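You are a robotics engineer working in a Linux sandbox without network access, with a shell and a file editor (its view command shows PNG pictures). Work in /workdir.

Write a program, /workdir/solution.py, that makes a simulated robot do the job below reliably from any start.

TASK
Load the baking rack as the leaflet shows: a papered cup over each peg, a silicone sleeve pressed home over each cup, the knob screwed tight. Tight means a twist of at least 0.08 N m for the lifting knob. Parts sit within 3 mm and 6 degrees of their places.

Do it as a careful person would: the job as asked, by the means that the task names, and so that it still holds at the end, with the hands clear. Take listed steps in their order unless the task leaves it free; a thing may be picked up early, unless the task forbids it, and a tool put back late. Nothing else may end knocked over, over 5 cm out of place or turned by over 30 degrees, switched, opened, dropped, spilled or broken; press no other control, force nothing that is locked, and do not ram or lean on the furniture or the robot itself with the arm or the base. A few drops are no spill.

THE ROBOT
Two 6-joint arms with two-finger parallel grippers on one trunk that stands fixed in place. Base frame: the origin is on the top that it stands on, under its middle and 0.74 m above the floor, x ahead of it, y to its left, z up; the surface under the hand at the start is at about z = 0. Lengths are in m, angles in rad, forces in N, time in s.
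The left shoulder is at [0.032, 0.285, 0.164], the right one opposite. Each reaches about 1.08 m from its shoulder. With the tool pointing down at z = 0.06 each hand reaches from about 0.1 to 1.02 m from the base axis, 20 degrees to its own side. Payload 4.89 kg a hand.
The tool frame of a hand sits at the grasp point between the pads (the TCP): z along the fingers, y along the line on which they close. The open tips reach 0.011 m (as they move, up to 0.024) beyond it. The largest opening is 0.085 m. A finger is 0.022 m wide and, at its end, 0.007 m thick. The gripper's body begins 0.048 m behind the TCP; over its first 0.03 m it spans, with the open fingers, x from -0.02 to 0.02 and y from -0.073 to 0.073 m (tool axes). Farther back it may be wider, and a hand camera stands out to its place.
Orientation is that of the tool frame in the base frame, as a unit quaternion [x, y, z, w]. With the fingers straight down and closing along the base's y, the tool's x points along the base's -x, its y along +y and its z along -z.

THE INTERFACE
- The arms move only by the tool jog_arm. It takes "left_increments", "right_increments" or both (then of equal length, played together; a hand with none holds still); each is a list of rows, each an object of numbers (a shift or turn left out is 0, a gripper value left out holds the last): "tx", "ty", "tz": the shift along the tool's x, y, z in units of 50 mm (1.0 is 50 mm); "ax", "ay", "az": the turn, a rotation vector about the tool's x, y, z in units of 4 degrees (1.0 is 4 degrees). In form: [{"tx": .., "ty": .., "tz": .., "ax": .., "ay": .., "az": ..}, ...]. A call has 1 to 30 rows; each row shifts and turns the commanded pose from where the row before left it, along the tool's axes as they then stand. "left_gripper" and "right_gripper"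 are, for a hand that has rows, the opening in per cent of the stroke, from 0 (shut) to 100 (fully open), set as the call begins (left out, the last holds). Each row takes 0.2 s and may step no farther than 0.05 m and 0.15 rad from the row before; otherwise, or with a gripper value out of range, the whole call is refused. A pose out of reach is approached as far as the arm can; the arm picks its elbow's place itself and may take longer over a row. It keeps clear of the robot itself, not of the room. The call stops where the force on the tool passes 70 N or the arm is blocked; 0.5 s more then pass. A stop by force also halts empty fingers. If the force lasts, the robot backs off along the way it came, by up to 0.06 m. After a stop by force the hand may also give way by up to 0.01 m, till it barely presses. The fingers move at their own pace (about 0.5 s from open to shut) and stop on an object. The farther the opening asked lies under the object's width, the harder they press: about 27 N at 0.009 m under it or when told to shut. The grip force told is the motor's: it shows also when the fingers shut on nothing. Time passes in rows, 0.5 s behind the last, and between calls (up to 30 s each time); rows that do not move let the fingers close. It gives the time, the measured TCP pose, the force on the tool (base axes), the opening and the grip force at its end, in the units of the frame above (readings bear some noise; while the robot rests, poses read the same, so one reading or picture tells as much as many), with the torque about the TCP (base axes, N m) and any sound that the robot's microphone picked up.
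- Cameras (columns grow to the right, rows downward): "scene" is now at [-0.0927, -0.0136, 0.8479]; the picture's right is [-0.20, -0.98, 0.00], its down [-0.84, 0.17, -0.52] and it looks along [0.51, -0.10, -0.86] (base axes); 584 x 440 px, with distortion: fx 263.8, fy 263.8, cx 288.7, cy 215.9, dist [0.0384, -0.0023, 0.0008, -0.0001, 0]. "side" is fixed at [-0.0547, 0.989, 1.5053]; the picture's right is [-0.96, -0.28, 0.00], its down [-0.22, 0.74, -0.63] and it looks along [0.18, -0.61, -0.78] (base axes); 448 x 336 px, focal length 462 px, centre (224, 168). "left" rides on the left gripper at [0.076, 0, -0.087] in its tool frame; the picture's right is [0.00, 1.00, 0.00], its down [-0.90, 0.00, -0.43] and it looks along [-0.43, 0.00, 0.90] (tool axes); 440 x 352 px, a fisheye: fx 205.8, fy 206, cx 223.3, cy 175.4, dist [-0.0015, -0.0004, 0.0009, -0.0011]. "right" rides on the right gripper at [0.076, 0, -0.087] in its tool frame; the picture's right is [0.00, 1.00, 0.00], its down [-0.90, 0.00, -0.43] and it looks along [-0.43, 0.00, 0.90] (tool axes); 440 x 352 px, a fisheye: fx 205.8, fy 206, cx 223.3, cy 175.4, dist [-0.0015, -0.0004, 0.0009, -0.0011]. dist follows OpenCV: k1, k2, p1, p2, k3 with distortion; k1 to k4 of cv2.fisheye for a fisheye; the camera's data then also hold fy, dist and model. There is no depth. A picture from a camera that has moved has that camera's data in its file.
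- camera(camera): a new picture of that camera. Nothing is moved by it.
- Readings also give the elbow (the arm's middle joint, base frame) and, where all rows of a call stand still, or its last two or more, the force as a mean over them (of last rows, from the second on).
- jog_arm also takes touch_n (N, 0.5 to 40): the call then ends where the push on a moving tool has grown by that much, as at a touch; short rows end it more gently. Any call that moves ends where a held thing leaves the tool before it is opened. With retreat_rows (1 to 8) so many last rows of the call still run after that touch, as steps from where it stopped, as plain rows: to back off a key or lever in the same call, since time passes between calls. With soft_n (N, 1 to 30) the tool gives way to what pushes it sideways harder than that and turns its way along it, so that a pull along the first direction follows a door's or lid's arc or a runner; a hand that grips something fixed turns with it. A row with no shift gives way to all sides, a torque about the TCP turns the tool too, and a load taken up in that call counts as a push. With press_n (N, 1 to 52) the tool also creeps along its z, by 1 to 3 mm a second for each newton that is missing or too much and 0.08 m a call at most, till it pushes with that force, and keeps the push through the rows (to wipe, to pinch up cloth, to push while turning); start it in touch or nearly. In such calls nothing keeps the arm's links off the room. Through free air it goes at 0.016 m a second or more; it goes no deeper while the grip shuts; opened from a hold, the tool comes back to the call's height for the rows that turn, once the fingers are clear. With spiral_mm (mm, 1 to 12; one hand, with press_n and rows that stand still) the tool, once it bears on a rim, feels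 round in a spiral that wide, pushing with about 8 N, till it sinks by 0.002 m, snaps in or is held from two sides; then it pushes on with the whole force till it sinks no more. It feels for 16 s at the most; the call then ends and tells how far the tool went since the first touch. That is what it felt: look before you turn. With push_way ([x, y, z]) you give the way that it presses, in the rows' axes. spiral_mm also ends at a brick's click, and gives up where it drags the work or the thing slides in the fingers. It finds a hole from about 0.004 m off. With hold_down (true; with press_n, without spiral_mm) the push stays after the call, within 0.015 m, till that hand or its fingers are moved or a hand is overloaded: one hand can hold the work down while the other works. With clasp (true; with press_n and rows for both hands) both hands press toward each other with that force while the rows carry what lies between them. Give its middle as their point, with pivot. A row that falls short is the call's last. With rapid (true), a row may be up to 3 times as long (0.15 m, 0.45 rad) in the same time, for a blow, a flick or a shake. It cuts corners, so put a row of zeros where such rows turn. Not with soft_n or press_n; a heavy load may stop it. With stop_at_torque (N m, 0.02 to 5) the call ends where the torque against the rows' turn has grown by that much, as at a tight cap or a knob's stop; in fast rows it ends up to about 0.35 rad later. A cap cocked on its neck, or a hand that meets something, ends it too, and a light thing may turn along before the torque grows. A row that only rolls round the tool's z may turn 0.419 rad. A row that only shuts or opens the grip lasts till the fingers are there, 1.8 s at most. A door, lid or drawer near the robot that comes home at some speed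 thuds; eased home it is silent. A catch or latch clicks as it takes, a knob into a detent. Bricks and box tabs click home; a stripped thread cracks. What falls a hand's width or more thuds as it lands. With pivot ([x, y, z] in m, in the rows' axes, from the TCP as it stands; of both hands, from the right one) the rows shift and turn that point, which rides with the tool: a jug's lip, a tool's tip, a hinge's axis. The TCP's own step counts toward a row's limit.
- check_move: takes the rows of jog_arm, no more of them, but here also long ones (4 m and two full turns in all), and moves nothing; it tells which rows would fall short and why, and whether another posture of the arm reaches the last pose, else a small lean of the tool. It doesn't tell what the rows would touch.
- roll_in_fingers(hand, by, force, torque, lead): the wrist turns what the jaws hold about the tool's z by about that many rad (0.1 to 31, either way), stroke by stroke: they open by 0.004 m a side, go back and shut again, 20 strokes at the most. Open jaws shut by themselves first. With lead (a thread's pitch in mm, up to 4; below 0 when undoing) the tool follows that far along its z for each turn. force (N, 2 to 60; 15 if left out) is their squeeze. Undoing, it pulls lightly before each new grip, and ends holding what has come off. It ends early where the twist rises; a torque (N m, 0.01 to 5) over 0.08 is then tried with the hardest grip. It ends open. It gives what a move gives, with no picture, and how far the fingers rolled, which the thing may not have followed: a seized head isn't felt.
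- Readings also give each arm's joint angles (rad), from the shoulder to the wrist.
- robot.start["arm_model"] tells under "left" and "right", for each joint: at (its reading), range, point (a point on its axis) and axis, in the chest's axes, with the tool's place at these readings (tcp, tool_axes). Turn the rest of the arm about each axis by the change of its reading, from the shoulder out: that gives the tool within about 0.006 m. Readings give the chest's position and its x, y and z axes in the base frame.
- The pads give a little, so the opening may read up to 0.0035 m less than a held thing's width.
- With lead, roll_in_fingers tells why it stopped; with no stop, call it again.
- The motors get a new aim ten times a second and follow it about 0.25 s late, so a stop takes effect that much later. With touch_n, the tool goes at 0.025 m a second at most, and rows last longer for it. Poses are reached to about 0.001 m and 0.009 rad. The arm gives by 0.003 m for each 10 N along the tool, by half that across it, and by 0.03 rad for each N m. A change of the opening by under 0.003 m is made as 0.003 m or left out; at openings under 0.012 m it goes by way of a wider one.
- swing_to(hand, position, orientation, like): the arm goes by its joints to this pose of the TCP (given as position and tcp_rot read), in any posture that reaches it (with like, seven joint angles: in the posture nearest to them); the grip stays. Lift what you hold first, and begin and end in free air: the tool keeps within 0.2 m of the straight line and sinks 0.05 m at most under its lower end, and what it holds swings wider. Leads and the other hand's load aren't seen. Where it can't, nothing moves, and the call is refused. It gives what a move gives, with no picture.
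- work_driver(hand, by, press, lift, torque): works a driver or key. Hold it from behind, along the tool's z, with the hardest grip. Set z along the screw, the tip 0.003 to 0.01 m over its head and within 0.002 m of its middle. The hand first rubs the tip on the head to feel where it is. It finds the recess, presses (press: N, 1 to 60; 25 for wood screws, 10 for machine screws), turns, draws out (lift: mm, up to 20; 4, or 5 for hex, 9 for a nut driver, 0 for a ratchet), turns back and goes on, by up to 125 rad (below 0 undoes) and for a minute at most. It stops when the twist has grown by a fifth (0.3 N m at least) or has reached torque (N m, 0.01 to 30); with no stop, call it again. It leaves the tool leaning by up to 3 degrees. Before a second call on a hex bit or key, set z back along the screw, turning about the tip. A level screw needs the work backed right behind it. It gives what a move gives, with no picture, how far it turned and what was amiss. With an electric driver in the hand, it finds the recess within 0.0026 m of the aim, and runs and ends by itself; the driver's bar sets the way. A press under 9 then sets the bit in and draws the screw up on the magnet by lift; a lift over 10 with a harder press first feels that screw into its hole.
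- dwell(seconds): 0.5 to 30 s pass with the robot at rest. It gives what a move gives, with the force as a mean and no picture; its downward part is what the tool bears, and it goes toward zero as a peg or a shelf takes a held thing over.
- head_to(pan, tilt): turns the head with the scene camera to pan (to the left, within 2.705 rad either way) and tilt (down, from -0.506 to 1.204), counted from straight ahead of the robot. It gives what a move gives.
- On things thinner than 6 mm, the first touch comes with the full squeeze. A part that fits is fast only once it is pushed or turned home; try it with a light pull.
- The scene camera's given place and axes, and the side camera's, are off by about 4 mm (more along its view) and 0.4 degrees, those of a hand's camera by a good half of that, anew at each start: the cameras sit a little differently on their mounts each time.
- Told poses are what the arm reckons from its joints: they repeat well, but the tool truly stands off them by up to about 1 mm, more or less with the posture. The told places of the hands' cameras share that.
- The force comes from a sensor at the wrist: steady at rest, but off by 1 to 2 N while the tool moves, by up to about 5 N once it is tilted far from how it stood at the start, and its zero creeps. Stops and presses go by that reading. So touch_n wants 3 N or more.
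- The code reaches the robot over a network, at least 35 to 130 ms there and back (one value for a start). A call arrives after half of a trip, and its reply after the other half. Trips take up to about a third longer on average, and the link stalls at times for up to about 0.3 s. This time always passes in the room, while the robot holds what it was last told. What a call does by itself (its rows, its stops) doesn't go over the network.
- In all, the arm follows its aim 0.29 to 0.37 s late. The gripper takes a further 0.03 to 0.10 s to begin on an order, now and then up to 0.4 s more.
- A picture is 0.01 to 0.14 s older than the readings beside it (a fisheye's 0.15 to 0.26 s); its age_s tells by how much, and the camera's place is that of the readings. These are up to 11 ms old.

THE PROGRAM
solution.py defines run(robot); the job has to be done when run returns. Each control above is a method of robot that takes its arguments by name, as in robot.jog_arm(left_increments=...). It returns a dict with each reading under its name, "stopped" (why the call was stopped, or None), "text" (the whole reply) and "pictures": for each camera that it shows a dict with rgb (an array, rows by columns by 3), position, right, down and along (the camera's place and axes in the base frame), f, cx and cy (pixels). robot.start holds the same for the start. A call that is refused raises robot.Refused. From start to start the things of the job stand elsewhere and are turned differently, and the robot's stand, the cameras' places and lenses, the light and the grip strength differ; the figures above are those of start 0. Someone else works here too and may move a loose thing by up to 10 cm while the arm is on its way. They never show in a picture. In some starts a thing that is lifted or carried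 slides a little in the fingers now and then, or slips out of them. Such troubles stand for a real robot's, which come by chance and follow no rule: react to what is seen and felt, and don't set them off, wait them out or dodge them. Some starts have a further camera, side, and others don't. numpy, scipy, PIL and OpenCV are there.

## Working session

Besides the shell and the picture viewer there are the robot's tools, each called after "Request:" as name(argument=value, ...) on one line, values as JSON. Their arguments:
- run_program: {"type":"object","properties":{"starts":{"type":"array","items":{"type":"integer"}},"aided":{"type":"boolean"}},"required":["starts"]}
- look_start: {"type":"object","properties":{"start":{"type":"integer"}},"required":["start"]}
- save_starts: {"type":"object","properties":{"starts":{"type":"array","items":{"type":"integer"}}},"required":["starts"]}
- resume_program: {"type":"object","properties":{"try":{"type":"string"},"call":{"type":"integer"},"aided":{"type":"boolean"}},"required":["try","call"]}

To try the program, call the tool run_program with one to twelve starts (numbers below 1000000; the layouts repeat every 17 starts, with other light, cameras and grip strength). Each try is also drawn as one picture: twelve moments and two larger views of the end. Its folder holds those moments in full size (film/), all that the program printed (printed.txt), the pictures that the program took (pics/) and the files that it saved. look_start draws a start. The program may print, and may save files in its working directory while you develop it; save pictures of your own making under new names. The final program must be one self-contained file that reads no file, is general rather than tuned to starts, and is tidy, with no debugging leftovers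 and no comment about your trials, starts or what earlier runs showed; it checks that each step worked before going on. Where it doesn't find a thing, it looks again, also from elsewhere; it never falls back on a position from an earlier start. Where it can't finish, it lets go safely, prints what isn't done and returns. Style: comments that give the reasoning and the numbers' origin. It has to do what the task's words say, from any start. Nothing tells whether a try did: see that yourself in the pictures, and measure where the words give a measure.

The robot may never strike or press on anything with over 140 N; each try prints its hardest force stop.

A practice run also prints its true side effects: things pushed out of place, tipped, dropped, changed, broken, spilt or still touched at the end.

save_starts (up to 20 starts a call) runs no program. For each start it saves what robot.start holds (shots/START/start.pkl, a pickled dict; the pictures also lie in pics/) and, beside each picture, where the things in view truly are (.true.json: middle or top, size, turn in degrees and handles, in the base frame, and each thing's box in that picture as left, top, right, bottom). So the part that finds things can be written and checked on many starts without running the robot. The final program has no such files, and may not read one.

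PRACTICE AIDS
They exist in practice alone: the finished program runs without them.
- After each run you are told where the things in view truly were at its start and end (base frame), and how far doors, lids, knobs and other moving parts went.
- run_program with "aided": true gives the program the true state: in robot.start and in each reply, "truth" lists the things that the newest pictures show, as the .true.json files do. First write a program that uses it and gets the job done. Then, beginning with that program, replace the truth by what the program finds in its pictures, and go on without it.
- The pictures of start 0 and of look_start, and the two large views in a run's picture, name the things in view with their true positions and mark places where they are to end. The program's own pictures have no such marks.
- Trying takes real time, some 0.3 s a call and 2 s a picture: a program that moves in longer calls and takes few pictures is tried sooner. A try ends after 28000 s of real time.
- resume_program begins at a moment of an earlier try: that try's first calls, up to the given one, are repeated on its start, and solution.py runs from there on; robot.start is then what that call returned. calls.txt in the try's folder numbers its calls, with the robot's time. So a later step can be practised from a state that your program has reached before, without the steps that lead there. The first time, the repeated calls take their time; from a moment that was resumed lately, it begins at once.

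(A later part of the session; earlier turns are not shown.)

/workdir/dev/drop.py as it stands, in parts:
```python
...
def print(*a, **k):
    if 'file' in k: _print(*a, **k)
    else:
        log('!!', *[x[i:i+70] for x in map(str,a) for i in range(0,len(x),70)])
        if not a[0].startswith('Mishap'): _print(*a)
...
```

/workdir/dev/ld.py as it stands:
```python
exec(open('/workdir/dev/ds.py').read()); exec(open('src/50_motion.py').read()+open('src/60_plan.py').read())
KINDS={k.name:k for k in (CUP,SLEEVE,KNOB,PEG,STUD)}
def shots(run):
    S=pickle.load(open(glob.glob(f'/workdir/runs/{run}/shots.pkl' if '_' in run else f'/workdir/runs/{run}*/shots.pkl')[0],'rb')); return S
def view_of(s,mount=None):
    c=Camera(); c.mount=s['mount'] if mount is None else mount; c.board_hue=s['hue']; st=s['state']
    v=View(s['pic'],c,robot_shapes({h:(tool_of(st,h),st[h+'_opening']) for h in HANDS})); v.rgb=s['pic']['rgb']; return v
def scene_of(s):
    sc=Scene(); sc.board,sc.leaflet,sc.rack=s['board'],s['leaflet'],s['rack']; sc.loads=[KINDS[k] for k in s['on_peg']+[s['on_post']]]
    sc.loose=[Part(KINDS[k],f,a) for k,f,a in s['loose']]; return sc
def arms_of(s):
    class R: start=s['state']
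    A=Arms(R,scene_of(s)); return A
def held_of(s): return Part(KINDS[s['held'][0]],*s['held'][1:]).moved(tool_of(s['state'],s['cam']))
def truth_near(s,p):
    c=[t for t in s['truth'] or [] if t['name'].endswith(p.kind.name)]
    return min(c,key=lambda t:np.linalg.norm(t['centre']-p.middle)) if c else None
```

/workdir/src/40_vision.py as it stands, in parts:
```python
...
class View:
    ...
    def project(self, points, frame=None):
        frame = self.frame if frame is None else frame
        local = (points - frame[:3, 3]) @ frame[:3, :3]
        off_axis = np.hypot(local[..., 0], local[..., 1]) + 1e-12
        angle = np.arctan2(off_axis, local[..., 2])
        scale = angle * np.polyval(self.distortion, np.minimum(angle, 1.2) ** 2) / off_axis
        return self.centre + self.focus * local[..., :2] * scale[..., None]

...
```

Request:
run_program(starts=[401,402,404,405,406,407], aided=true)

```text
start 401: the program ran to its end; ended at 1028 s after 596 calls; force stops 0; side effects: none; picture: runs/031_start401/film.png
truly, at the start (base frame, m): papered shot cup middle [0.41, 0.215, 0.039], turned -102.0 degrees; papered shot cup middle [0.38, 0.303, 0.039], turned -93.0 degrees; papered shot cup middle [0.358, -0.078, 0.039], turned 110.0 degrees; papered shot cup middle [0.169, 0.231, 0.032], turned 151.0 degrees; silicone sleeve middle [0.17, -0.199, 0.031], turned -40.0 degrees; silicone sleeve middle [0.258, -0.307, 0.026], turned -178.0 degrees; silicone sleeve middle [0.456, -0.134, 0.026], turned 78.0 degrees; silicone sleeve middle [0.385, -0.319, 0.026], turned 77.0 degrees; lifting knob middle [0.248, -0.116, 0.022], turned -118.0 degrees; baking rack leaflet middle [0.613, 0.047, 0.133], turned -91.0 degrees; baking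 rack middle [0.31, 0.05, 0.061], turned -90.0 degrees; baking work board middle [0.31, 0.05, 0.006], turned -90.0 degrees
truly, at the end (base frame, m): papered shot cup middle [0.348, 0.089, 0.048], turned -41.0 degrees; papered shot cup middle [0.273, 0.089, 0.048], turned 146.0 degrees; papered shot cup middle [0.349, 0.013, 0.048], turned 80.0 degrees; papered shot cup middle [0.273, 0.012, 0.048], turned 107.0 degrees; silicone sleeve middle [0.348, 0.089, 0.046], turned -14.0 degrees; silicone sleeve middle [0.349, 0.013, 0.046], turned -118.0 degrees; silicone sleeve middle [0.273, 0.089, 0.046], turned 149.0 degrees; silicone sleeve middle [0.273, 0.012, 0.046], turned -141.0 degrees; lifting knob middle [0.311, 0.05, 0.112], turned -143.0 degrees; baking rack leaflet middle [0.613, 0.047, 0.133], turned -91.0 degrees
The rack is loaded.

start 402: the program ran to its end; ended at 1422 s after 777 calls; force stops 0; side effects: none; picture: runs/031_start402/film.png
truly, at the start (base frame, m): papered shot cup middle [0.405, 0.105, 0.019], turned -86.0 degrees; papered shot cup middle [0.146, 0.186, 0.039], turned 36.0 degrees; papered shot cup middle [0.352, 0.263, 0.039], turned -161.0 degrees; papered shot cup middle [0.271, 0.272, 0.039], turned -175.0 degrees; silicone sleeve middle [0.408, -0.282, 0.026], turned -84.0 degrees; silicone sleeve middle [0.31, -0.198, 0.037], turned 62.0 degrees; silicone sleeve middle [0.27, -0.288, 0.037], turned 100.0 degrees; silicone sleeve middle [0.173, -0.325, 0.037], turned 46.0 degrees; lifting knob middle [0.152, -0.205, 0.022], turned -63.0 degrees; baking rack leaflet middle [0.527, -0.025, 0.133], turned -91.0 degrees; baking rack middle [0.26, -0.05, 0.061], turned -90.0 degrees; baking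 work board middle [0.26, -0.05, 0.006], turned -90.0 degrees
truly, at the end (base frame, m): papered shot cup middle [0.298, -0.089, 0.048], turned -3.0 degrees; papered shot cup middle [0.223, -0.011, 0.048], turned 32.0 degrees; papered shot cup middle [0.222, -0.088, 0.048], turned 148.0 degrees; papered shot cup middle [0.299, -0.013, 0.048], turned 65.0 degrees; silicone sleeve middle [0.299, -0.013, 0.046], turned -36.0 degrees; silicone sleeve middle [0.298, -0.089, 0.046], turned -7.0 degrees; silicone sleeve middle [0.222, -0.088, 0.046], turned 24.0 degrees; silicone sleeve middle [0.223, -0.011, 0.046], turned 116.0 degrees; lifting knob middle [0.26, -0.05, 0.112], turned -123.0 degrees; baking rack leaflet middle [0.527, -0.025, 0.133], turned -91.0 degrees
The rack is loaded.

start 404: the program ran to its end; ended at 1297 s after 723 calls; force stops 0; side effects: none; picture: runs/031_start404/film.png
truly, at the start (base frame, m): papered shot cup middle [0.175, 0.361, 0.033], turned 78.0 degrees; papered shot cup middle [0.421, 0.271, 0.039], turned 174.0 degrees; papered shot cup middle [0.452, 0.002, 0.032], turned 124.0 degrees; papered shot cup middle [0.331, 0.382, 0.039], turned -146.0 degrees; silicone sleeve middle [0.356, -0.281, 0.026], turned 177.0 degrees; silicone sleeve middle [0.219, -0.243, 0.033], turned -32.0 degrees; silicone sleeve middle [0.178, -0.034, 0.032], turned -15.0 degrees; silicone sleeve middle [0.438, -0.122, 0.033], turned -97.0 degrees; lifting knob middle [0.26, -0.032, 0.022], turned 67.0 degrees; baking rack leaflet middle [0.615, 0.057, 0.133], turned -90.0 degrees
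truly, at the end (base frame, m): papered shot cup middle [0.272, 0.061, 0.048], turned 14.0 degrees; papered shot cup middle [0.347, 0.139, 0.048], turned -138.0 degrees; papered shot cup middle [0.348, 0.061, 0.048], turned 77.0 degrees; papered shot cup middle [0.272, 0.137, 0.048], turned 78.0 degrees; silicone sleeve middle [0.347, 0.139, 0.046], turned 129.0 degrees; silicone sleeve middle [0.272, 0.137, 0.046], turned 12.0 degrees; silicone sleeve middle [0.272, 0.061, 0.046], turned -74.0 degrees; silicone sleeve middle [0.348, 0.061, 0.046], turned -119.0 degrees; lifting knob middle [0.31, 0.1, 0.112], turned 81.0 degrees; baking rack leaflet middle [0.615, 0.057, 0.133], turned -90.0 degrees
The rack is loaded.

start 405: the program ran to its end; ended at 1589 s after 843 calls; force stops 0; side effects: none; picture: runs/031_start405/film.png
truly, at the start (base frame, m): papered shot cup middle [0.391, 0.313, 0.039], turned -104.0 degrees; papered shot cup middle [0.158, 0.208, 0.019], turned 97.0 degrees; papered shot cup middle [0.29, 0.191, 0.039], turned -53.0 degrees; papered shot cup middle [0.281, 0.328, 0.039], turned -162.0 degrees; silicone sleeve middle [0.174, -0.258, 0.032], turned -144.0 degrees; silicone sleeve middle [0.45, -0.222, 0.031], turned -176.0 degrees; silicone sleeve middle [0.309, -0.175, 0.037], turned -31.0 degrees; silicone sleeve middle [0.446, -0.129, 0.032], turned -78.0 degrees; lifting knob middle [0.27, -0.315, 0.022], turned -155.0 degrees; baking rack leaflet middle [0.603, -0.022, 0.133], turned -90.0 degrees; baking rack middle [0.31, 0.0, 0.061], turned -90.0 degrees
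truly, at the end (base frame, m): papered shot cup middle [0.274, 0.039, 0.048], turned -150.0 degrees; papered shot cup middle [0.273, -0.038, 0.048], turned 8.0 degrees; papered shot cup middle [0.349, 0.039, 0.048], turned -158.0 degrees; papered shot cup middle [0.349, -0.037, 0.048], turned 99.0 degrees; silicone sleeve middle [0.274, 0.039, 0.046], turned -101.0 degrees; silicone sleeve middle [0.349, -0.037, 0.046], turned 162.0 degrees; silicone sleeve middle [0.273, -0.038, 0.046], turned -31.0 degrees; silicone sleeve middle [0.349, 0.039, 0.046], turned -145.0 degrees; lifting knob middle [0.311, 0.0, 0.112], turned 71.0 degrees; baking rack leaflet middle [0.603, -0.022, 0.133], turned -90.0 degrees
The rack is loaded.

start 406: the program ran to its end; ended at 1387 s after 680 calls; force stops 0; side effects: none; picture: runs/031_start406/film.png
truly, at the start (base frame, m): papered shot cup middle [0.283, 0.311, 0.039], turned 1.0 degrees; papered shot cup middle [0.46, 0.077, 0.028], turned 66.0 degrees; papered shot cup middle [0.148, 0.234, 0.019], turned 59.0 degrees; papered shot cup middle [0.334, 0.139, 0.039], turned 118.0 degrees; silicone sleeve middle [0.406, -0.277, 0.037], turned -75.0 degrees; silicone sleeve middle [0.306, -0.398, 0.026], turned -178.0 degrees; silicone sleeve middle [0.172, -0.168, 0.031], turned 55.0 degrees; silicone sleeve middle [0.313, -0.181, 0.037], turned 11.0 degrees; lifting knob middle [0.44, -0.174, 0.013], turned 57.0 degrees; baking rack leaflet middle [0.604, 0.029, 0.133], turned -90.0 degrees; baking rack middle [0.31, 0.0, 0.061], turned -90.0 degrees; baking work board middle [0.31, 0.0, 0.006], turned -90.0 degrees
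truly, at the end (base frame, m): papered shot cup middle [0.272, 0.039, 0.049], turned -28.0 degrees; papered shot cup middle [0.348, -0.038, 0.048], turned 36.0 degrees; papered shot cup middle [0.273, 0.003, 0.071], turned 122.0 degrees; papered shot cup middle [0.348, 0.037, 0.048], turned 43.0 degrees; silicone sleeve middle [0.406, -0.277, 0.037], turned -75.0 degrees; silicone sleeve middle [0.306, -0.398, 0.026], turned -178.0 degrees; silicone sleeve middle [0.172, -0.168, 0.031], turned 55.0 degrees; silicone sleeve middle [0.313, -0.181, 0.037], turned 11.0 degrees; lifting knob middle [0.44, -0.174, 0.013], turned 57.0 degrees; baking rack middle [0.31, 0.0, 0.061], turned -90.0 degrees; baking work board middle [0.31, 0.0, 0.006], turned -90.0 degrees; baking rack leaflet middle [0.604, 0.029, 0.133], turned -90.0 degrees
stuck

start 407: the program ran to its end; ended at 1182 s after 661 calls; force stops 0; side effects: none; picture: runs/031_start407/film.png
truly, at the start (base frame, m): papered shot cup middle [0.45, 0.008, 0.033], turned 109.0 degrees; papered shot cup middle [0.318, 0.417, 0.039], turned 5.0 degrees; papered shot cup middle [0.471, 0.298, 0.019], turned 69.0 degrees; papered shot cup middle [0.359, 0.243, 0.039], turned 170.0 degrees; silicone sleeve middle [0.17, -0.031, 0.031], turned -113.0 degrees; silicone sleeve middle [0.363, -0.194, 0.037], turned -107.0 degrees; silicone sleeve middle [0.238, -0.199, 0.037], turned -100.0 degrees; silicone sleeve middle [0.452, -0.103, 0.026], turned 95.0 degrees; lifting knob middle [0.321, -0.273, 0.011], turned 48.0 degrees; baking rack leaflet middle [0.595, 0.112, 0.133], turned -90.0 degrees; baking rack middle [0.31, 0.1, 0.061], turned -90.0 degrees; baking work board middle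 [0.31, 0.1, 0.006], turned -90.0 degrees
truly, at the end (base frame, m): papered shot cup middle [0.348, 0.06, 0.048], turned 70.0 degrees; papered shot cup middle [0.272, 0.136, 0.048], turned 57.0 degrees; papered shot cup middle [0.273, 0.06, 0.048], turned -116.0 degrees; papered shot cup middle [0.349, 0.136, 0.048], turned 138.0 degrees; silicone sleeve middle [0.272, 0.136, 0.046], turned -146.0 degrees; silicone sleeve middle [0.273, 0.06, 0.046], turned -65.0 degrees; silicone sleeve middle [0.348, 0.06, 0.046], turned -107.0 degrees; silicone sleeve middle [0.349, 0.136, 0.046], turned 95.0 degrees; lifting knob middle [0.31, 0.099, 0.112], turned 59.0 degrees; baking rack leaflet middle [0.596, 0.112, 0.133], turned -90.0 degrees
The rack is loaded.
```

```bash
cd /workdir; for r in 401 402 404 405 406 407; do echo "== $r"; grep "DROP\|!!\|fell\|grip .* \(cup\|knob\) 90" runs/031_start$r/log.txt | grep -v "dropped" | cut -d' ' -f1,4- | cut -c1-110 | uniq -f1 | tr '\n' ';'; echo; done; python - <<'E'
exec(open('/workdir/dev/ld.py').read())
S=shots('031_start406'); ims=[]
for s in S[-3:]:
    v=view_of(s); c=v.project(np.array([.3,0,.05])).astype(int); lo=np.clip(c-90,0,[260,172]); ims.append(cv2.resize(v.rgb[lo[1]:lo[1]+180,lo[0]:lo[0]+180,::-1],None,fx=2,fy=2,interpolation=cv2.INTER_CUBIC))
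print([t for t in S[-1]['truth'] if t['name'].endswith('cup') and t['centre'][2]>.06][0]['tilt'])
cv2.imwrite('v/a.png',np.hstack(ims))
E
```

```text
== 401
191s DROP cup leaflet 15 15 [0.4718 -0.037 0.1164];287s DROP sleeve path 9 12 [0.3802 0.0002 0.2292];399s DROP sleeve path 19 21 [0.2818 -0.0002 0.2287];644s DROP knob path 10 42 [0.3264 -0.1274 0.2254];769s DROP knob leaflet 25 25 [0.492 0.0617 0.1186];826s DROP knob path 5 19 [0.4866 0.0774 0.2295];1028s !! The rack is loaded.;
== 402
97s DROP cup path 7 12 [0.2004 0.0769 0.2114];162s !! Mishap: the cup slipped out of the left hand.;233s DROP cup path 4 8 [0.2117 0.0429 0.1919];530s DROP sleeve leaflet 13 13 [0.3788 -0.0264 0.117];599s DROP sleeve leaflet 11 11 [0.3735 -0.1316 0.1208];898s DROP knob path 2 37 [0.3028 -0.2095 0.1412];1063s DROP knob path 5 37 [0.3029 -0.2096 0.2297];1123s DROP knob leaflet 10 10 [0.3749 0.0468 0.1079];1422s !! The rack is loaded.;
== 404
102s DROP cup path 6 11 [0.391 0.2017 0.19];207s DROP cup path 21 22 [0.2699 0.1397 0.1678];346s DROP sleeve path 5 17 [0.3606 -0.2313 0.2364];418s DROP sleeve path 11 12 [0.2614 0.0765 0.1904];735s !! Mishap: the fingers shut to 0 mm on the knob.;799s DROP knob path 6 27 [0.279 -0.0868 0.1934];926s DROP knob path 5 39 [0.3093 -0.0608 0.2299];989s DROP knob leaflet 15 15 [0.4703 0.2387 0.1205];1297s !! The rack is loaded.;
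== 405
100s DROP cup leaflet 8 8 [0.4609 0.0359 0.1197];322s DROP cup path 11 14 [0.3559 0.0754 0.1924];699s DROP sleeve path 5 22 [0.304 -0.1631 0.2399];813s DROP sleeve path 7 10 [0.3925 -0.0443 0.2283];1124s DROP knob leaflet 9 9 [0.4689 -0.1665 0.1141];1187s DROP knob leaflet 12 12 [0.4689 -0.1786 0.0976];1242s grip right knob 90 0.0316 None;1394s DROP knob leaflet 21 21 [0.4647 0.0459 0.091];1589s !! The rack is loaded.;
== 406
92s DROP cup path 14 15 [0.3466 0.0379 0.1693];252s DROP cup path 24 35 [0.2669 -0.0289 0.3989];409s !! Mishap: the cup is not where it was seen.;551s !! Mishap: there is no way to take the cup as it lies.;702s !! Mishap: the cup is not where it was seen.;819s !! Mishap: no loose cup is within reach.;985s !! Mishap: the cup is not where it was seen.;1104s !! Mishap: no loose cup is within reach.;1271s !! Mishap: the cup is not where it was seen.;1386s !! stuck;
== 407
126s DROP cup leaflet 23 23 [0.4505 0.1736 0.1057];194s DROP cup leaflet 10 10 [0.4525 -0.0074 0.0993];411s DROP sleeve leaflet 23 23 [0.4464 0.2544 0.1137];578s DROP sleeve path 5 16 [0.2682 -0.1864 0.2329];736s !! Mishap: the knob slipped out of the right hand.;796s DROP knob path 5 25 [0.3432 -0.2641 0.2298];920s DROP knob path 5 39 [0.347 -0.058 0.2301];1182s !! The rack is loaded.;
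41
```

View /workdir/v/a.png

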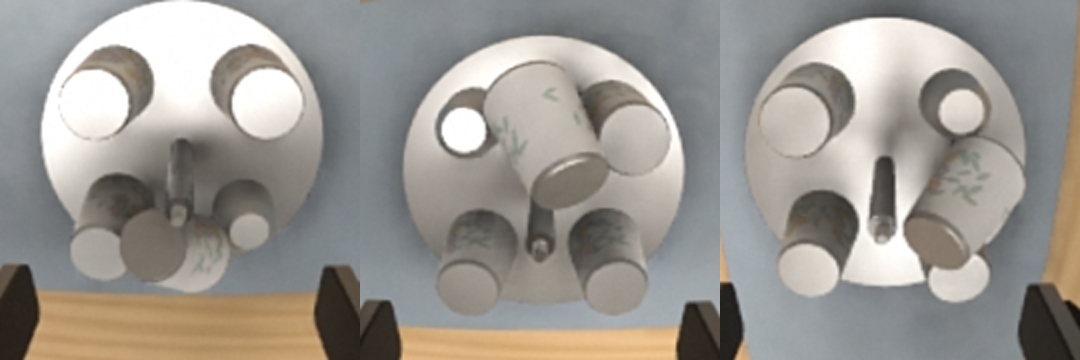

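```bash
cd /workdir && cat final.sh && ./final.sh && wc solution.py && grep -n '.\{121,\}' solution.py; sed -n 1,400p solution.py
```

```text
#!/bin/sh
cd /workdir; cat src/*.py | grep -v '^ *log(' > solution.py; python -m py_compile solution.py
 1655 11078 86927 solution.py
1624:        for part in sorted(parts, key=lambda p: (scene.doubts(p), np.linalg.norm(p.middle - scene.rack[:3, 3]) + p.tilt)):
"""Loads the baking rack in the leaflet's order: a cup over each peg, a sleeve pressed home over each cup, the knob.

All places come from the hand cameras. Colour gives a thing's rough place; its known shape is then fitted to the
edges in two or more views, which makes up for the lack of depth. One arm works at a time, the other waits parked.
Each move is checked against a model of both arms and of all that stands on the top.

A part is looked at again right before it is gripped, since it may have been moved, and once more over its seat,
since it may have slid in the fingers. One that lies is first stood up on the board. Each step is borne out by touch,
sound or a picture. A step that fails raises Trouble; the hand then sets down what it holds, everything is looked
for anew, and the job goes on from what is seen.
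"""

import itertools
from dataclasses import dataclass

import cv2
import numpy as np
from scipy import ndimage
from scipy.spatial.transform import Rotation


# ------------------------------------------------------------------ geometry

X, Y, UP = np.eye(3)
DOWN = np.diag([-1.0, 1.0, -1.0])  # tool axes: fingers down, hand camera toward the robot


def unit(v):
    return v / np.maximum(np.linalg.norm(v, axis=-1, keepdims=True), 1e-12)


def dot(a, b):
    return (a * b).sum(-1)


def turn(axis, angle):
    """Rotation matrix (or a stack of them, for an array of angles) about a unit axis."""
    vectors = np.multiply.outer(angle, axis)
    return Rotation.from_rotvec(vectors.reshape(-1, 3)).as_matrix().reshape(np.shape(angle) + (3, 3))


def pose(position, axes=DOWN):
    """4 x 4 pose(s) from position(s) and axes."""
    position, axes = np.asarray(position, float), np.asarray(axes, float)
    out = np.zeros(np.broadcast_shapes(position.shape[:-1], axes.shape[:-2]) + (4, 4))
    out[..., :3, :3], out[..., :3, 3], out[..., 3, 3] = axes, position, 1.0
    return out


def shifted(poses, shift):
    out = np.array(poses)
    out[..., :3, 3] += shift
    return out


def backed(poses, distance):
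    """The pose(s) drawn back along the tool's own axis."""
    return shifted(poses, -distance * poses[..., :3, 2])


def carry(poses, points):
    """Points given in the frame of the pose(s), in the base frame."""
    return points @ np.swapaxes(poses[..., :3, :3], -1, -2) + poses[..., None, :3, 3]


def across(axis):
    """Two unit vectors that make a right-handed frame with the axis."""
    first = unit(np.cross(np.where(np.abs(axis[..., 1:2]) < 0.9, Y, X), axis))
    return first, np.cross(axis, first)


def frame_at(origin, axis):
    return pose(origin, np.stack([*across(axis), axis], -1))


def angle_between(a, b):
    return np.arccos(np.clip(dot(a, b), -1.0, 1.0))


def gap(a, b):
    """Distance and angle between two poses."""
    twist = Rotation.from_matrix(a[:3, :3].T @ b[:3, :3])
    return np.linalg.norm(a[:3, 3] - b[:3, 3]), twist.magnitude()


def near(poses, other):
    """Which poses are much the same as another: within 3 cm and about 0.3 rad."""
    offset = np.abs(poses - other)
    return (np.linalg.norm(offset[:, :3, 3], axis=1) < 0.03) & (offset[:, :3, :3].max((1, 2)) < 0.3)


def line(a, b, step=0.02, swing=0.1):
    """Poses from a to b, both included, in a straight line and turning evenly."""
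    distance, angle = gap(a, b)
    t = np.linspace(0, 1, 1 + max(1, int(np.ceil(max(distance / step, angle / swing)))))[:, None]
    twist = Rotation.from_matrix(a[:3, :3].T @ b[:3, :3]).as_rotvec()
    return pose(a[:3, 3] + t * (b[:3, 3] - a[:3, 3]), a[:3, :3] @ Rotation.from_rotvec(t * twist).as_matrix())


def box_distance(points, frame, half):
    d = np.abs((points - frame[:3, 3]) @ frame[:3, :3]) - half
    return np.linalg.norm(np.maximum(d, 0), axis=-1) + np.minimum(d.max(-1), 0)


def cone_distance(points, foot, axis, height, foot_radius, top_radius):
    """Distance to a cut-off cone; near enough for slender tapers."""
    offset = points - foot
    along = offset @ axis
    radius = foot_radius + (top_radius - foot_radius) * np.clip(along / height, 0, 1)
    out = np.sqrt(np.maximum(dot(offset, offset) - along**2, 0)) - radius
    over = np.abs(along - height / 2) - height / 2
    return np.hypot(np.maximum(out, 0), np.maximum(over, 0)) + np.minimum(np.maximum(out, over), 0)


# ------------------------------------------------------------------ the things
# Sizes are those of the things as measured in close hand-camera pictures and by touch.

@dataclass(frozen=True)
class Kind:
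    """A round part: (height, radius) of its rims, foot first, the way up that it is fitted."""
    name: str
    rims: tuple
    wall: float = 0.0  # thickness, for a tube that is open at both ends

    @property
    def height(self):
        return self.rims[-1][0]

    @property
    def radius(self):
        return max(radius for _, radius in self.rims)


CUP = Kind("cup", ((0.0, 0.0227), (0.055, 0.0163)))
SLEEVE = Kind("sleeve", ((0.0, 0.0259), (0.051, 0.0206)), wall=0.0035)
KNOB = Kind("knob", ((0.0, 0.007), (0.003, 0.0156), (0.016, 0.0156), (0.021, 0.0)))
PLATE = Kind("plate", ((0.0, 0.0844), (0.007, 0.0844)))
PEG = Kind("peg", ((0.0, 0.0185), (0.022, 0.0166), (0.0305, 0.0111)))
POST = Kind("post", ((0.0, 0.006), (0.0805, 0.006)))
STUD = Kind("stud", ((0.0, 0.003), (0.0095, 0.003)))
GOES_OVER = {CUP: PEG, SLEEVE: CUP, KNOB: STUD}  # in the leaflet's order
ON_SIDE = {CUP: np.radians(96.5), SLEEVE: np.radians(96), KNOB: np.radians(90)}  # a lying part's tilt

BOARD_HALF = np.array([0.115, 0.33, 0.0055])
BOARD_TOP, PLATE_TOP, PEG_CIRCLE = 0.011, 0.021, 0.0538
LABEL = np.array([(x, y, BOARD_TOP) for x in (-0.117, -0.098) for y in (0.207, 0.326)])  # in the board's frame
LEAFLET_WIDTH, LEAFLET_LENGTH, LEAFLET_LEAN = 0.42, 0.282, np.radians(20)


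@dataclass(eq=False)
class Part:
    kind: Kind
    foot: np.ndarray
    axis: np.ndarray

    @classmethod
    def about(cls, kind, middle, axis):
        return cls(kind, middle - axis * kind.height / 2, axis)

    @property
    def middle(self):
        return self.foot + self.axis * self.kind.height / 2

    @property
    def frame(self):
        return frame_at(self.foot, self.axis)

    @property
    def tilt(self):
        return angle_between(self.axis, UP)

    def moved(self, transform):
        return Part(self.kind, carry(transform, self.foot[None])[0], transform[:3, :3] @ self.axis)

    def rim_points(self):
        return carry(self.frame, np.vstack([ring(radius, height, all_round(16)) for height, radius in self.kind.rims]))

    def distance(self, points):
        rims, widest = self.kind.rims, self.kind.radius
        top_radius = rims[-1][1] if len(rims) == 2 else widest  # a bulging part counts as a drum
        return cone_distance(points, self.foot, self.axis, self.kind.height, widest, top_radius)


def all_round(count):
    return np.linspace(0, 2 * np.pi, count, endpoint=False)


def ring(radius, height, angles):
    return np.stack(np.broadcast_arrays(radius * np.cos(angles), radius * np.sin(angles), height), -1)


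def flat_frame(x, y, yaw, z=0.0):
    return pose(np.stack(np.broadcast_arrays(x, y, z), -1), turn(UP, yaw))


SHEET = pose(np.zeros(3), turn(Y, LEAFLET_LEAN))  # in the leaflet's frame: x out of its back, z up the sheet
PEG_FEET = ring(PEG_CIRCLE, PLATE_TOP, np.pi / 4 + np.pi / 2 * np.arange(4))  # in the rack's frame
POST_TOP = PLATE_TOP + POST.height
POST_SEAT = 4  # the seats of the rack are its four pegs and the post


class Scene:
    """What is known of the work place. Board, rack and leaflet are level frames at z = 0 once found,
    the first two under their middles, the leaflet's in the middle of its lower front edge."""

    # The arms keep within these bounds, inside the walls behind and to the right of the top
    # and under the shelf over its far half.
    FAR, RIGHT, SHELF_FRONT, SHELF_UNDERSIDE = 0.68, -0.535, 0.36, 0.70

    def __init__(self):
        self.board = self.leaflet = self.rack = None
        self.loose = []
        self.doubted = []
        self.loads = [PEG] * 4 + [STUD]  # the outermost thing at each seat

    def rack_parts(self):
        """The rack with all that is on it: the seats' loads first, the plate last."""
        feet = [*PEG_FEET, POST_TOP * UP, PLATE_TOP * UP, (PLATE_TOP - PLATE.height) * UP]
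        return [Part(kind, foot, UP).moved(self.rack) for kind, foot in zip([*self.loads, POST, PLATE], feet)]

    def doubts(self, part):
        """How often a close look has not borne out such a part at this place."""
        return sum(other.kind is part.kind and other.distance(part.middle) < 0 for other in self.doubted)

    def ground_height(self, points):
        inside = np.abs((points - self.board[:3, 3]) @ self.board[:3, :2]) < BOARD_HALF[:2]
        return BOARD_TOP * inside.all(-1)

    def behind_board(self, points, eye):
        """Which points of a part that stands beside the board are hidden by its edge."""
        depth = BOARD_TOP - points[..., 2:]
        crossings = points + (eye - points) * depth / (eye[2] - points[..., 2:])  # of the sight lines with its top
        return (depth[..., 0] > 0.002) & (self.ground_height(crossings) > 0)

    def ground_distance(self, points):
        """Distance to the top and the board on it."""
        if self.board is None:
            return points[..., 2] - BOARD_TOP
        return np.minimum(points[..., 2], box_distance(points, shifted(self.board, BOARD_TOP / 2 * UP), BOARD_HALF))

    def thing_distance(self, points, but=None):
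        """Distance to everything that stands on the top or bounds it, but for what is at one part's place."""
        x, y, z = np.moveaxis(points, -1, 0)
        d = [self.FAR - x, y - self.RIGHT, np.maximum(self.SHELF_FRONT - x, self.SHELF_UNDERSIDE - z)]
        if self.leaflet is None:  # it could be anywhere behind the board
            d.append(np.maximum(0.40 - x, z - LEAFLET_LENGTH * np.cos(LEAFLET_LEAN)))
        else:  # a tent card: its front and its back
            half = np.array([0.002, LEAFLET_WIDTH / 2, LEAFLET_LENGTH / 2])
            back = self.leaflet @ flat_frame(2 * LEAFLET_LENGTH * np.sin(LEAFLET_LEAN), 0.0, np.pi)
            middle = SHEET @ pose(half * [1, 0, 1], np.eye(3))
            d += [box_distance(points, side @ middle, half) for side in (self.leaflet, back)]
        parts = self.loose + (self.rack_parts() if self.rack is not None else [])
        d += [part.distance(points) for part in parts if but is None or np.linalg.norm(part.middle - but.middle) > 0.02]
        return np.min(d, axis=0)

    def resting(self, kind, axis, places):
        """The middles that a part with this axis has when it rests on the ground at these places."""
        rim, places = Part.about(kind, np.zeros(3), axis).rim_points(), places * [1, 1, 0]
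        return places + (self.ground_height(places[..., None, :] + rim) - rim[:, 2]).max(-1)[..., None] * UP


# ------------------------------------------------------------------ the arms

HANDS = ("left", "right")
OTHER = {"left": "right", "right": "left"}
STROKE = 0.085  # largest opening

# From robot.start["arm_model"], for the right arm; the left one is its mirror image.
SHOULDER = np.array([0.06, -0.42, 0.164])
UPPER_ARM, FOREARM, WRIST_OFFSET, WRIST_LINK, HAND_LENGTH = 0.425, 0.392, 0.134, 0.100, 0.242
MIRROR = {"right": np.ones(3), "left": np.array([1.0, -1.0, 1.0])}
# The joints' ranges less a margin (the fixed third joint left out). The wrist's bend is
# also kept 0.35 rad from straight, where the arm is singular.
JOINT_LOW = np.array([-2.8, -1.55, 0.25, -1.05, 0.35, -2.9])
JOINT_HIGH = np.array([2.8, 1.85, 2.78, 4.65, 2.79, 2.9])
HAND_CAMERA = np.array([0.076, 0.0, -0.087])  # in the tool frame


def fingertip(opening):
    """How far the tips reach beyond the TCP: they ride on 57.5 mm links, 0.011 m when open."""
    return np.sqrt(0.0575**2 - (opening / 2 - 0.0055) ** 2) - 0.033


def arm_plane(heading):
    c, s, zero = np.cos(heading), np.sin(heading), np.zeros_like(heading)
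    return np.stack([c, s, zero], -1), np.stack([-s, c, zero], -1)


def joints_for(hand, poses):
    """Joint angles, elbow up, for the pose(s), and whether they are within reach."""
    tcp, x, z = (poses[..., :3, k] * MIRROR[hand] for k in (3, 0, 2))
    wrist = tcp - HAND_LENGTH * z - SHOULDER
    radius = np.maximum(np.hypot(wrist[..., 0], wrist[..., 1]), 1e-6)
    heading = np.arctan2(wrist[..., 1], wrist[..., 0]) - np.arcsin(np.minimum(WRIST_OFFSET / radius, 1))
    ahead, inward = arm_plane(heading)
    link = unit(np.cross(z, inward))
    out, high = dot(wrist - WRIST_LINK * link, ahead), (wrist - WRIST_LINK * link)[..., 2]
    cos_elbow = (out**2 + high**2 - UPPER_ARM**2 - FOREARM**2) / (2 * UPPER_ARM * FOREARM)
    elbow = np.arccos(np.clip(cos_elbow, -1, 1))
    shoulder = np.arctan2(out, high) - np.arctan2(FOREARM * np.sin(elbow), UPPER_ARM + FOREARM * np.cos(elbow))
    pitch = shoulder + elbow - np.arctan2(-link[..., 2], dot(link, ahead))
    bend = np.arccos(np.clip(dot(z, inward), -1, 1))
    roll = np.arctan2(dot(np.cross(-link, x), z), dot(-link, x))
    q = np.stack([heading, shoulder, elbow, pitch, bend, roll], -1)
    return q, (radius > WRIST_OFFSET + 0.015) & np.all((q > JOINT_LOW) & (q < JOINT_HIGH), -1)


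def skeleton(hand, q):
    """The tool pose(s) for joint angles, and balls (middles, radii) that fill the arm's links."""
    ahead, inward = arm_plane(q[..., 0])
    shoulder, elbow, pitch, bend, roll = (q[..., k, None] for k in range(1, 6))
    root = SHOULDER + 0 * ahead
    knee = root + UPPER_ARM * (ahead * np.sin(shoulder) + UP * np.cos(shoulder))
    end = knee + FOREARM * (ahead * np.sin(shoulder + elbow) + UP * np.cos(shoulder + elbow))
    link = ahead * np.cos(shoulder + elbow - pitch) - UP * np.sin(shoulder + elbow - pitch)
    z = inward * np.cos(bend) + np.cross(inward, link) * np.sin(bend)
    x = -link * np.cos(roll) - np.cross(z, link) * np.sin(roll)
    wrist = end + WRIST_OFFSET * inward + WRIST_LINK * link
    side = WRIST_OFFSET * inward
    links = [  # from, to, balls, radius: the housings and tubes as the cameras show them
        (root - 0.13 * UP, root + 0.02 * UP, 4, 0.07),
        (root + 0.04 * inward, root + 0.158 * inward, 4, 0.06),
        (root + side, knee + side, 9, 0.052),
        (knee + 0.03 * inward, knee + 0.147 * inward, 3, 0.057),
        (knee, end, 9, 0.042),
        (end - 0.013 * inward, end + side, 4, 0.042),
        (end + side + 0.04 * link, wrist + 0.01 * link, 2, 0.042),
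        (wrist - 0.02 * z, wrist + 0.07 * z, 3, 0.042),
    ]
    middles = np.stack([a + t * (b - a) for a, b, n, _ in links for t in np.linspace(0, 1, n)], -2)
    radii = np.concatenate([np.full(n, r) for _, _, n, r in links])
    x, z, tcp = (v * MIRROR[hand] for v in (x, z, wrist + HAND_LENGTH * z))
    return pose(tcp, np.stack([x, np.cross(z, x), z], -1)), middles * MIRROR[hand], radii


TRUNK_BALLS = 17  # of skeleton(): base, shoulder and upper arm, which the same arm's hand can meet
WRIST_BALLS = 9  # of skeleton(): the last ones, from the forearm's end on


def gripper_balls(opening):
    """Balls (middles in the tool frame, radii) that fill the gripper and its camera."""
    half, tip = opening / 2, fingertip(opening)
    balls = [(0, 0, -0.135, 0.040), (0, 0, -0.105, 0.040), (0.045, 0, -0.11, 0.020), (0.080, 0, -0.10, 0.024)]
    for s in (-1, 1):
        balls += [(0, s * 0.018, -0.068, 0.022),
                  (0, s * (0.052 + 0.15 * half), tip - 0.090, 0.015),
                  (0, s * (0.034 + 0.55 * half), tip - 0.069, 0.017),
                  (0, s * (half + 0.016), tip - 0.047, 0.016)]
        for x in (-1, 1):
            balls += [(x * 0.005, s * (half + 0.006), tip - 0.022, 0.007),
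                      (x * 0.007, s * (half + 0.004), tip - 0.011, 0.0047),
                      (x * 0.008, s * (half + 0.0035), tip - 0.003, 0.0037)]
    balls = np.array(balls)
    return balls[:, :3], balls[:, 3]


# The head's stand: a foot under the robot's middle and a pole that leans back to the scene camera.
STAND = (np.linspace([0.025, 0.0, 0.03], [-0.10, 0.0, 0.80], 16), np.linspace(0.06, 0.035, 16))


def robot_balls(hand, q, opening):
    """All balls of one arm with its gripper, for one posture."""
    tool, middles, radii = skeleton(hand, q)
    fingers, finger_radii = gripper_balls(opening)
    return np.vstack([middles, carry(tool, fingers)]), np.r_[radii, finger_radii]


def ball_distance(middles, radii, others, other_radii):
    """Least distance between two sets of balls."""
    squared = (dot(middles, middles)[..., :, None] + dot(others, others)[..., None, :]
               - 2 * middles @ np.swapaxes(others, -1, -2))
    return (np.sqrt(np.maximum(squared, 0)) - radii[:, None] - other_radii).min((-1, -2))


def robot_shapes(hands):
    """Sets of balls whose hulls hide the robot in a picture; hands gives each hand's pose and opening."""
    shapes = [(STAND[0][k:k + 2], STAND[1][k:k + 2]) for k in range(len(STAND[1]) - 1)]
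    for hand, (tool, opening) in hands.items():
        _, middles, radii = skeleton(hand, joints_for(hand, tool)[0])
        shapes += [(middles[k:k + 1], 1.2 * radii[k:k + 1]) for k in range(len(radii))]
        middles, radii = gripper_balls(opening)
        # The gripper's body, then the links and the tip of each finger.
        groups = [np.r_[0, 1, 4, 14], np.r_[4:8], np.r_[7:14], np.r_[14:18], np.r_[17:24]]
        shapes += [(carry(tool, middles[group]), 1.15 * radii[group]) for group in groups]
    return shapes


# ------------------------------------------------------------------ pictures

def ramp(value, zero, one):
    return np.clip((value - zero) / (one - zero), 0, 1)


def nudge(six):
    """The small motion for a shift and a rotation vector."""
    return pose(six[:3], cv2.Rodrigues(np.asarray(six[3:], float))[0])


def sample(image, pixels, how=cv2.INTER_LINEAR):
    """The image at any array of pixel places; zero outside."""
```

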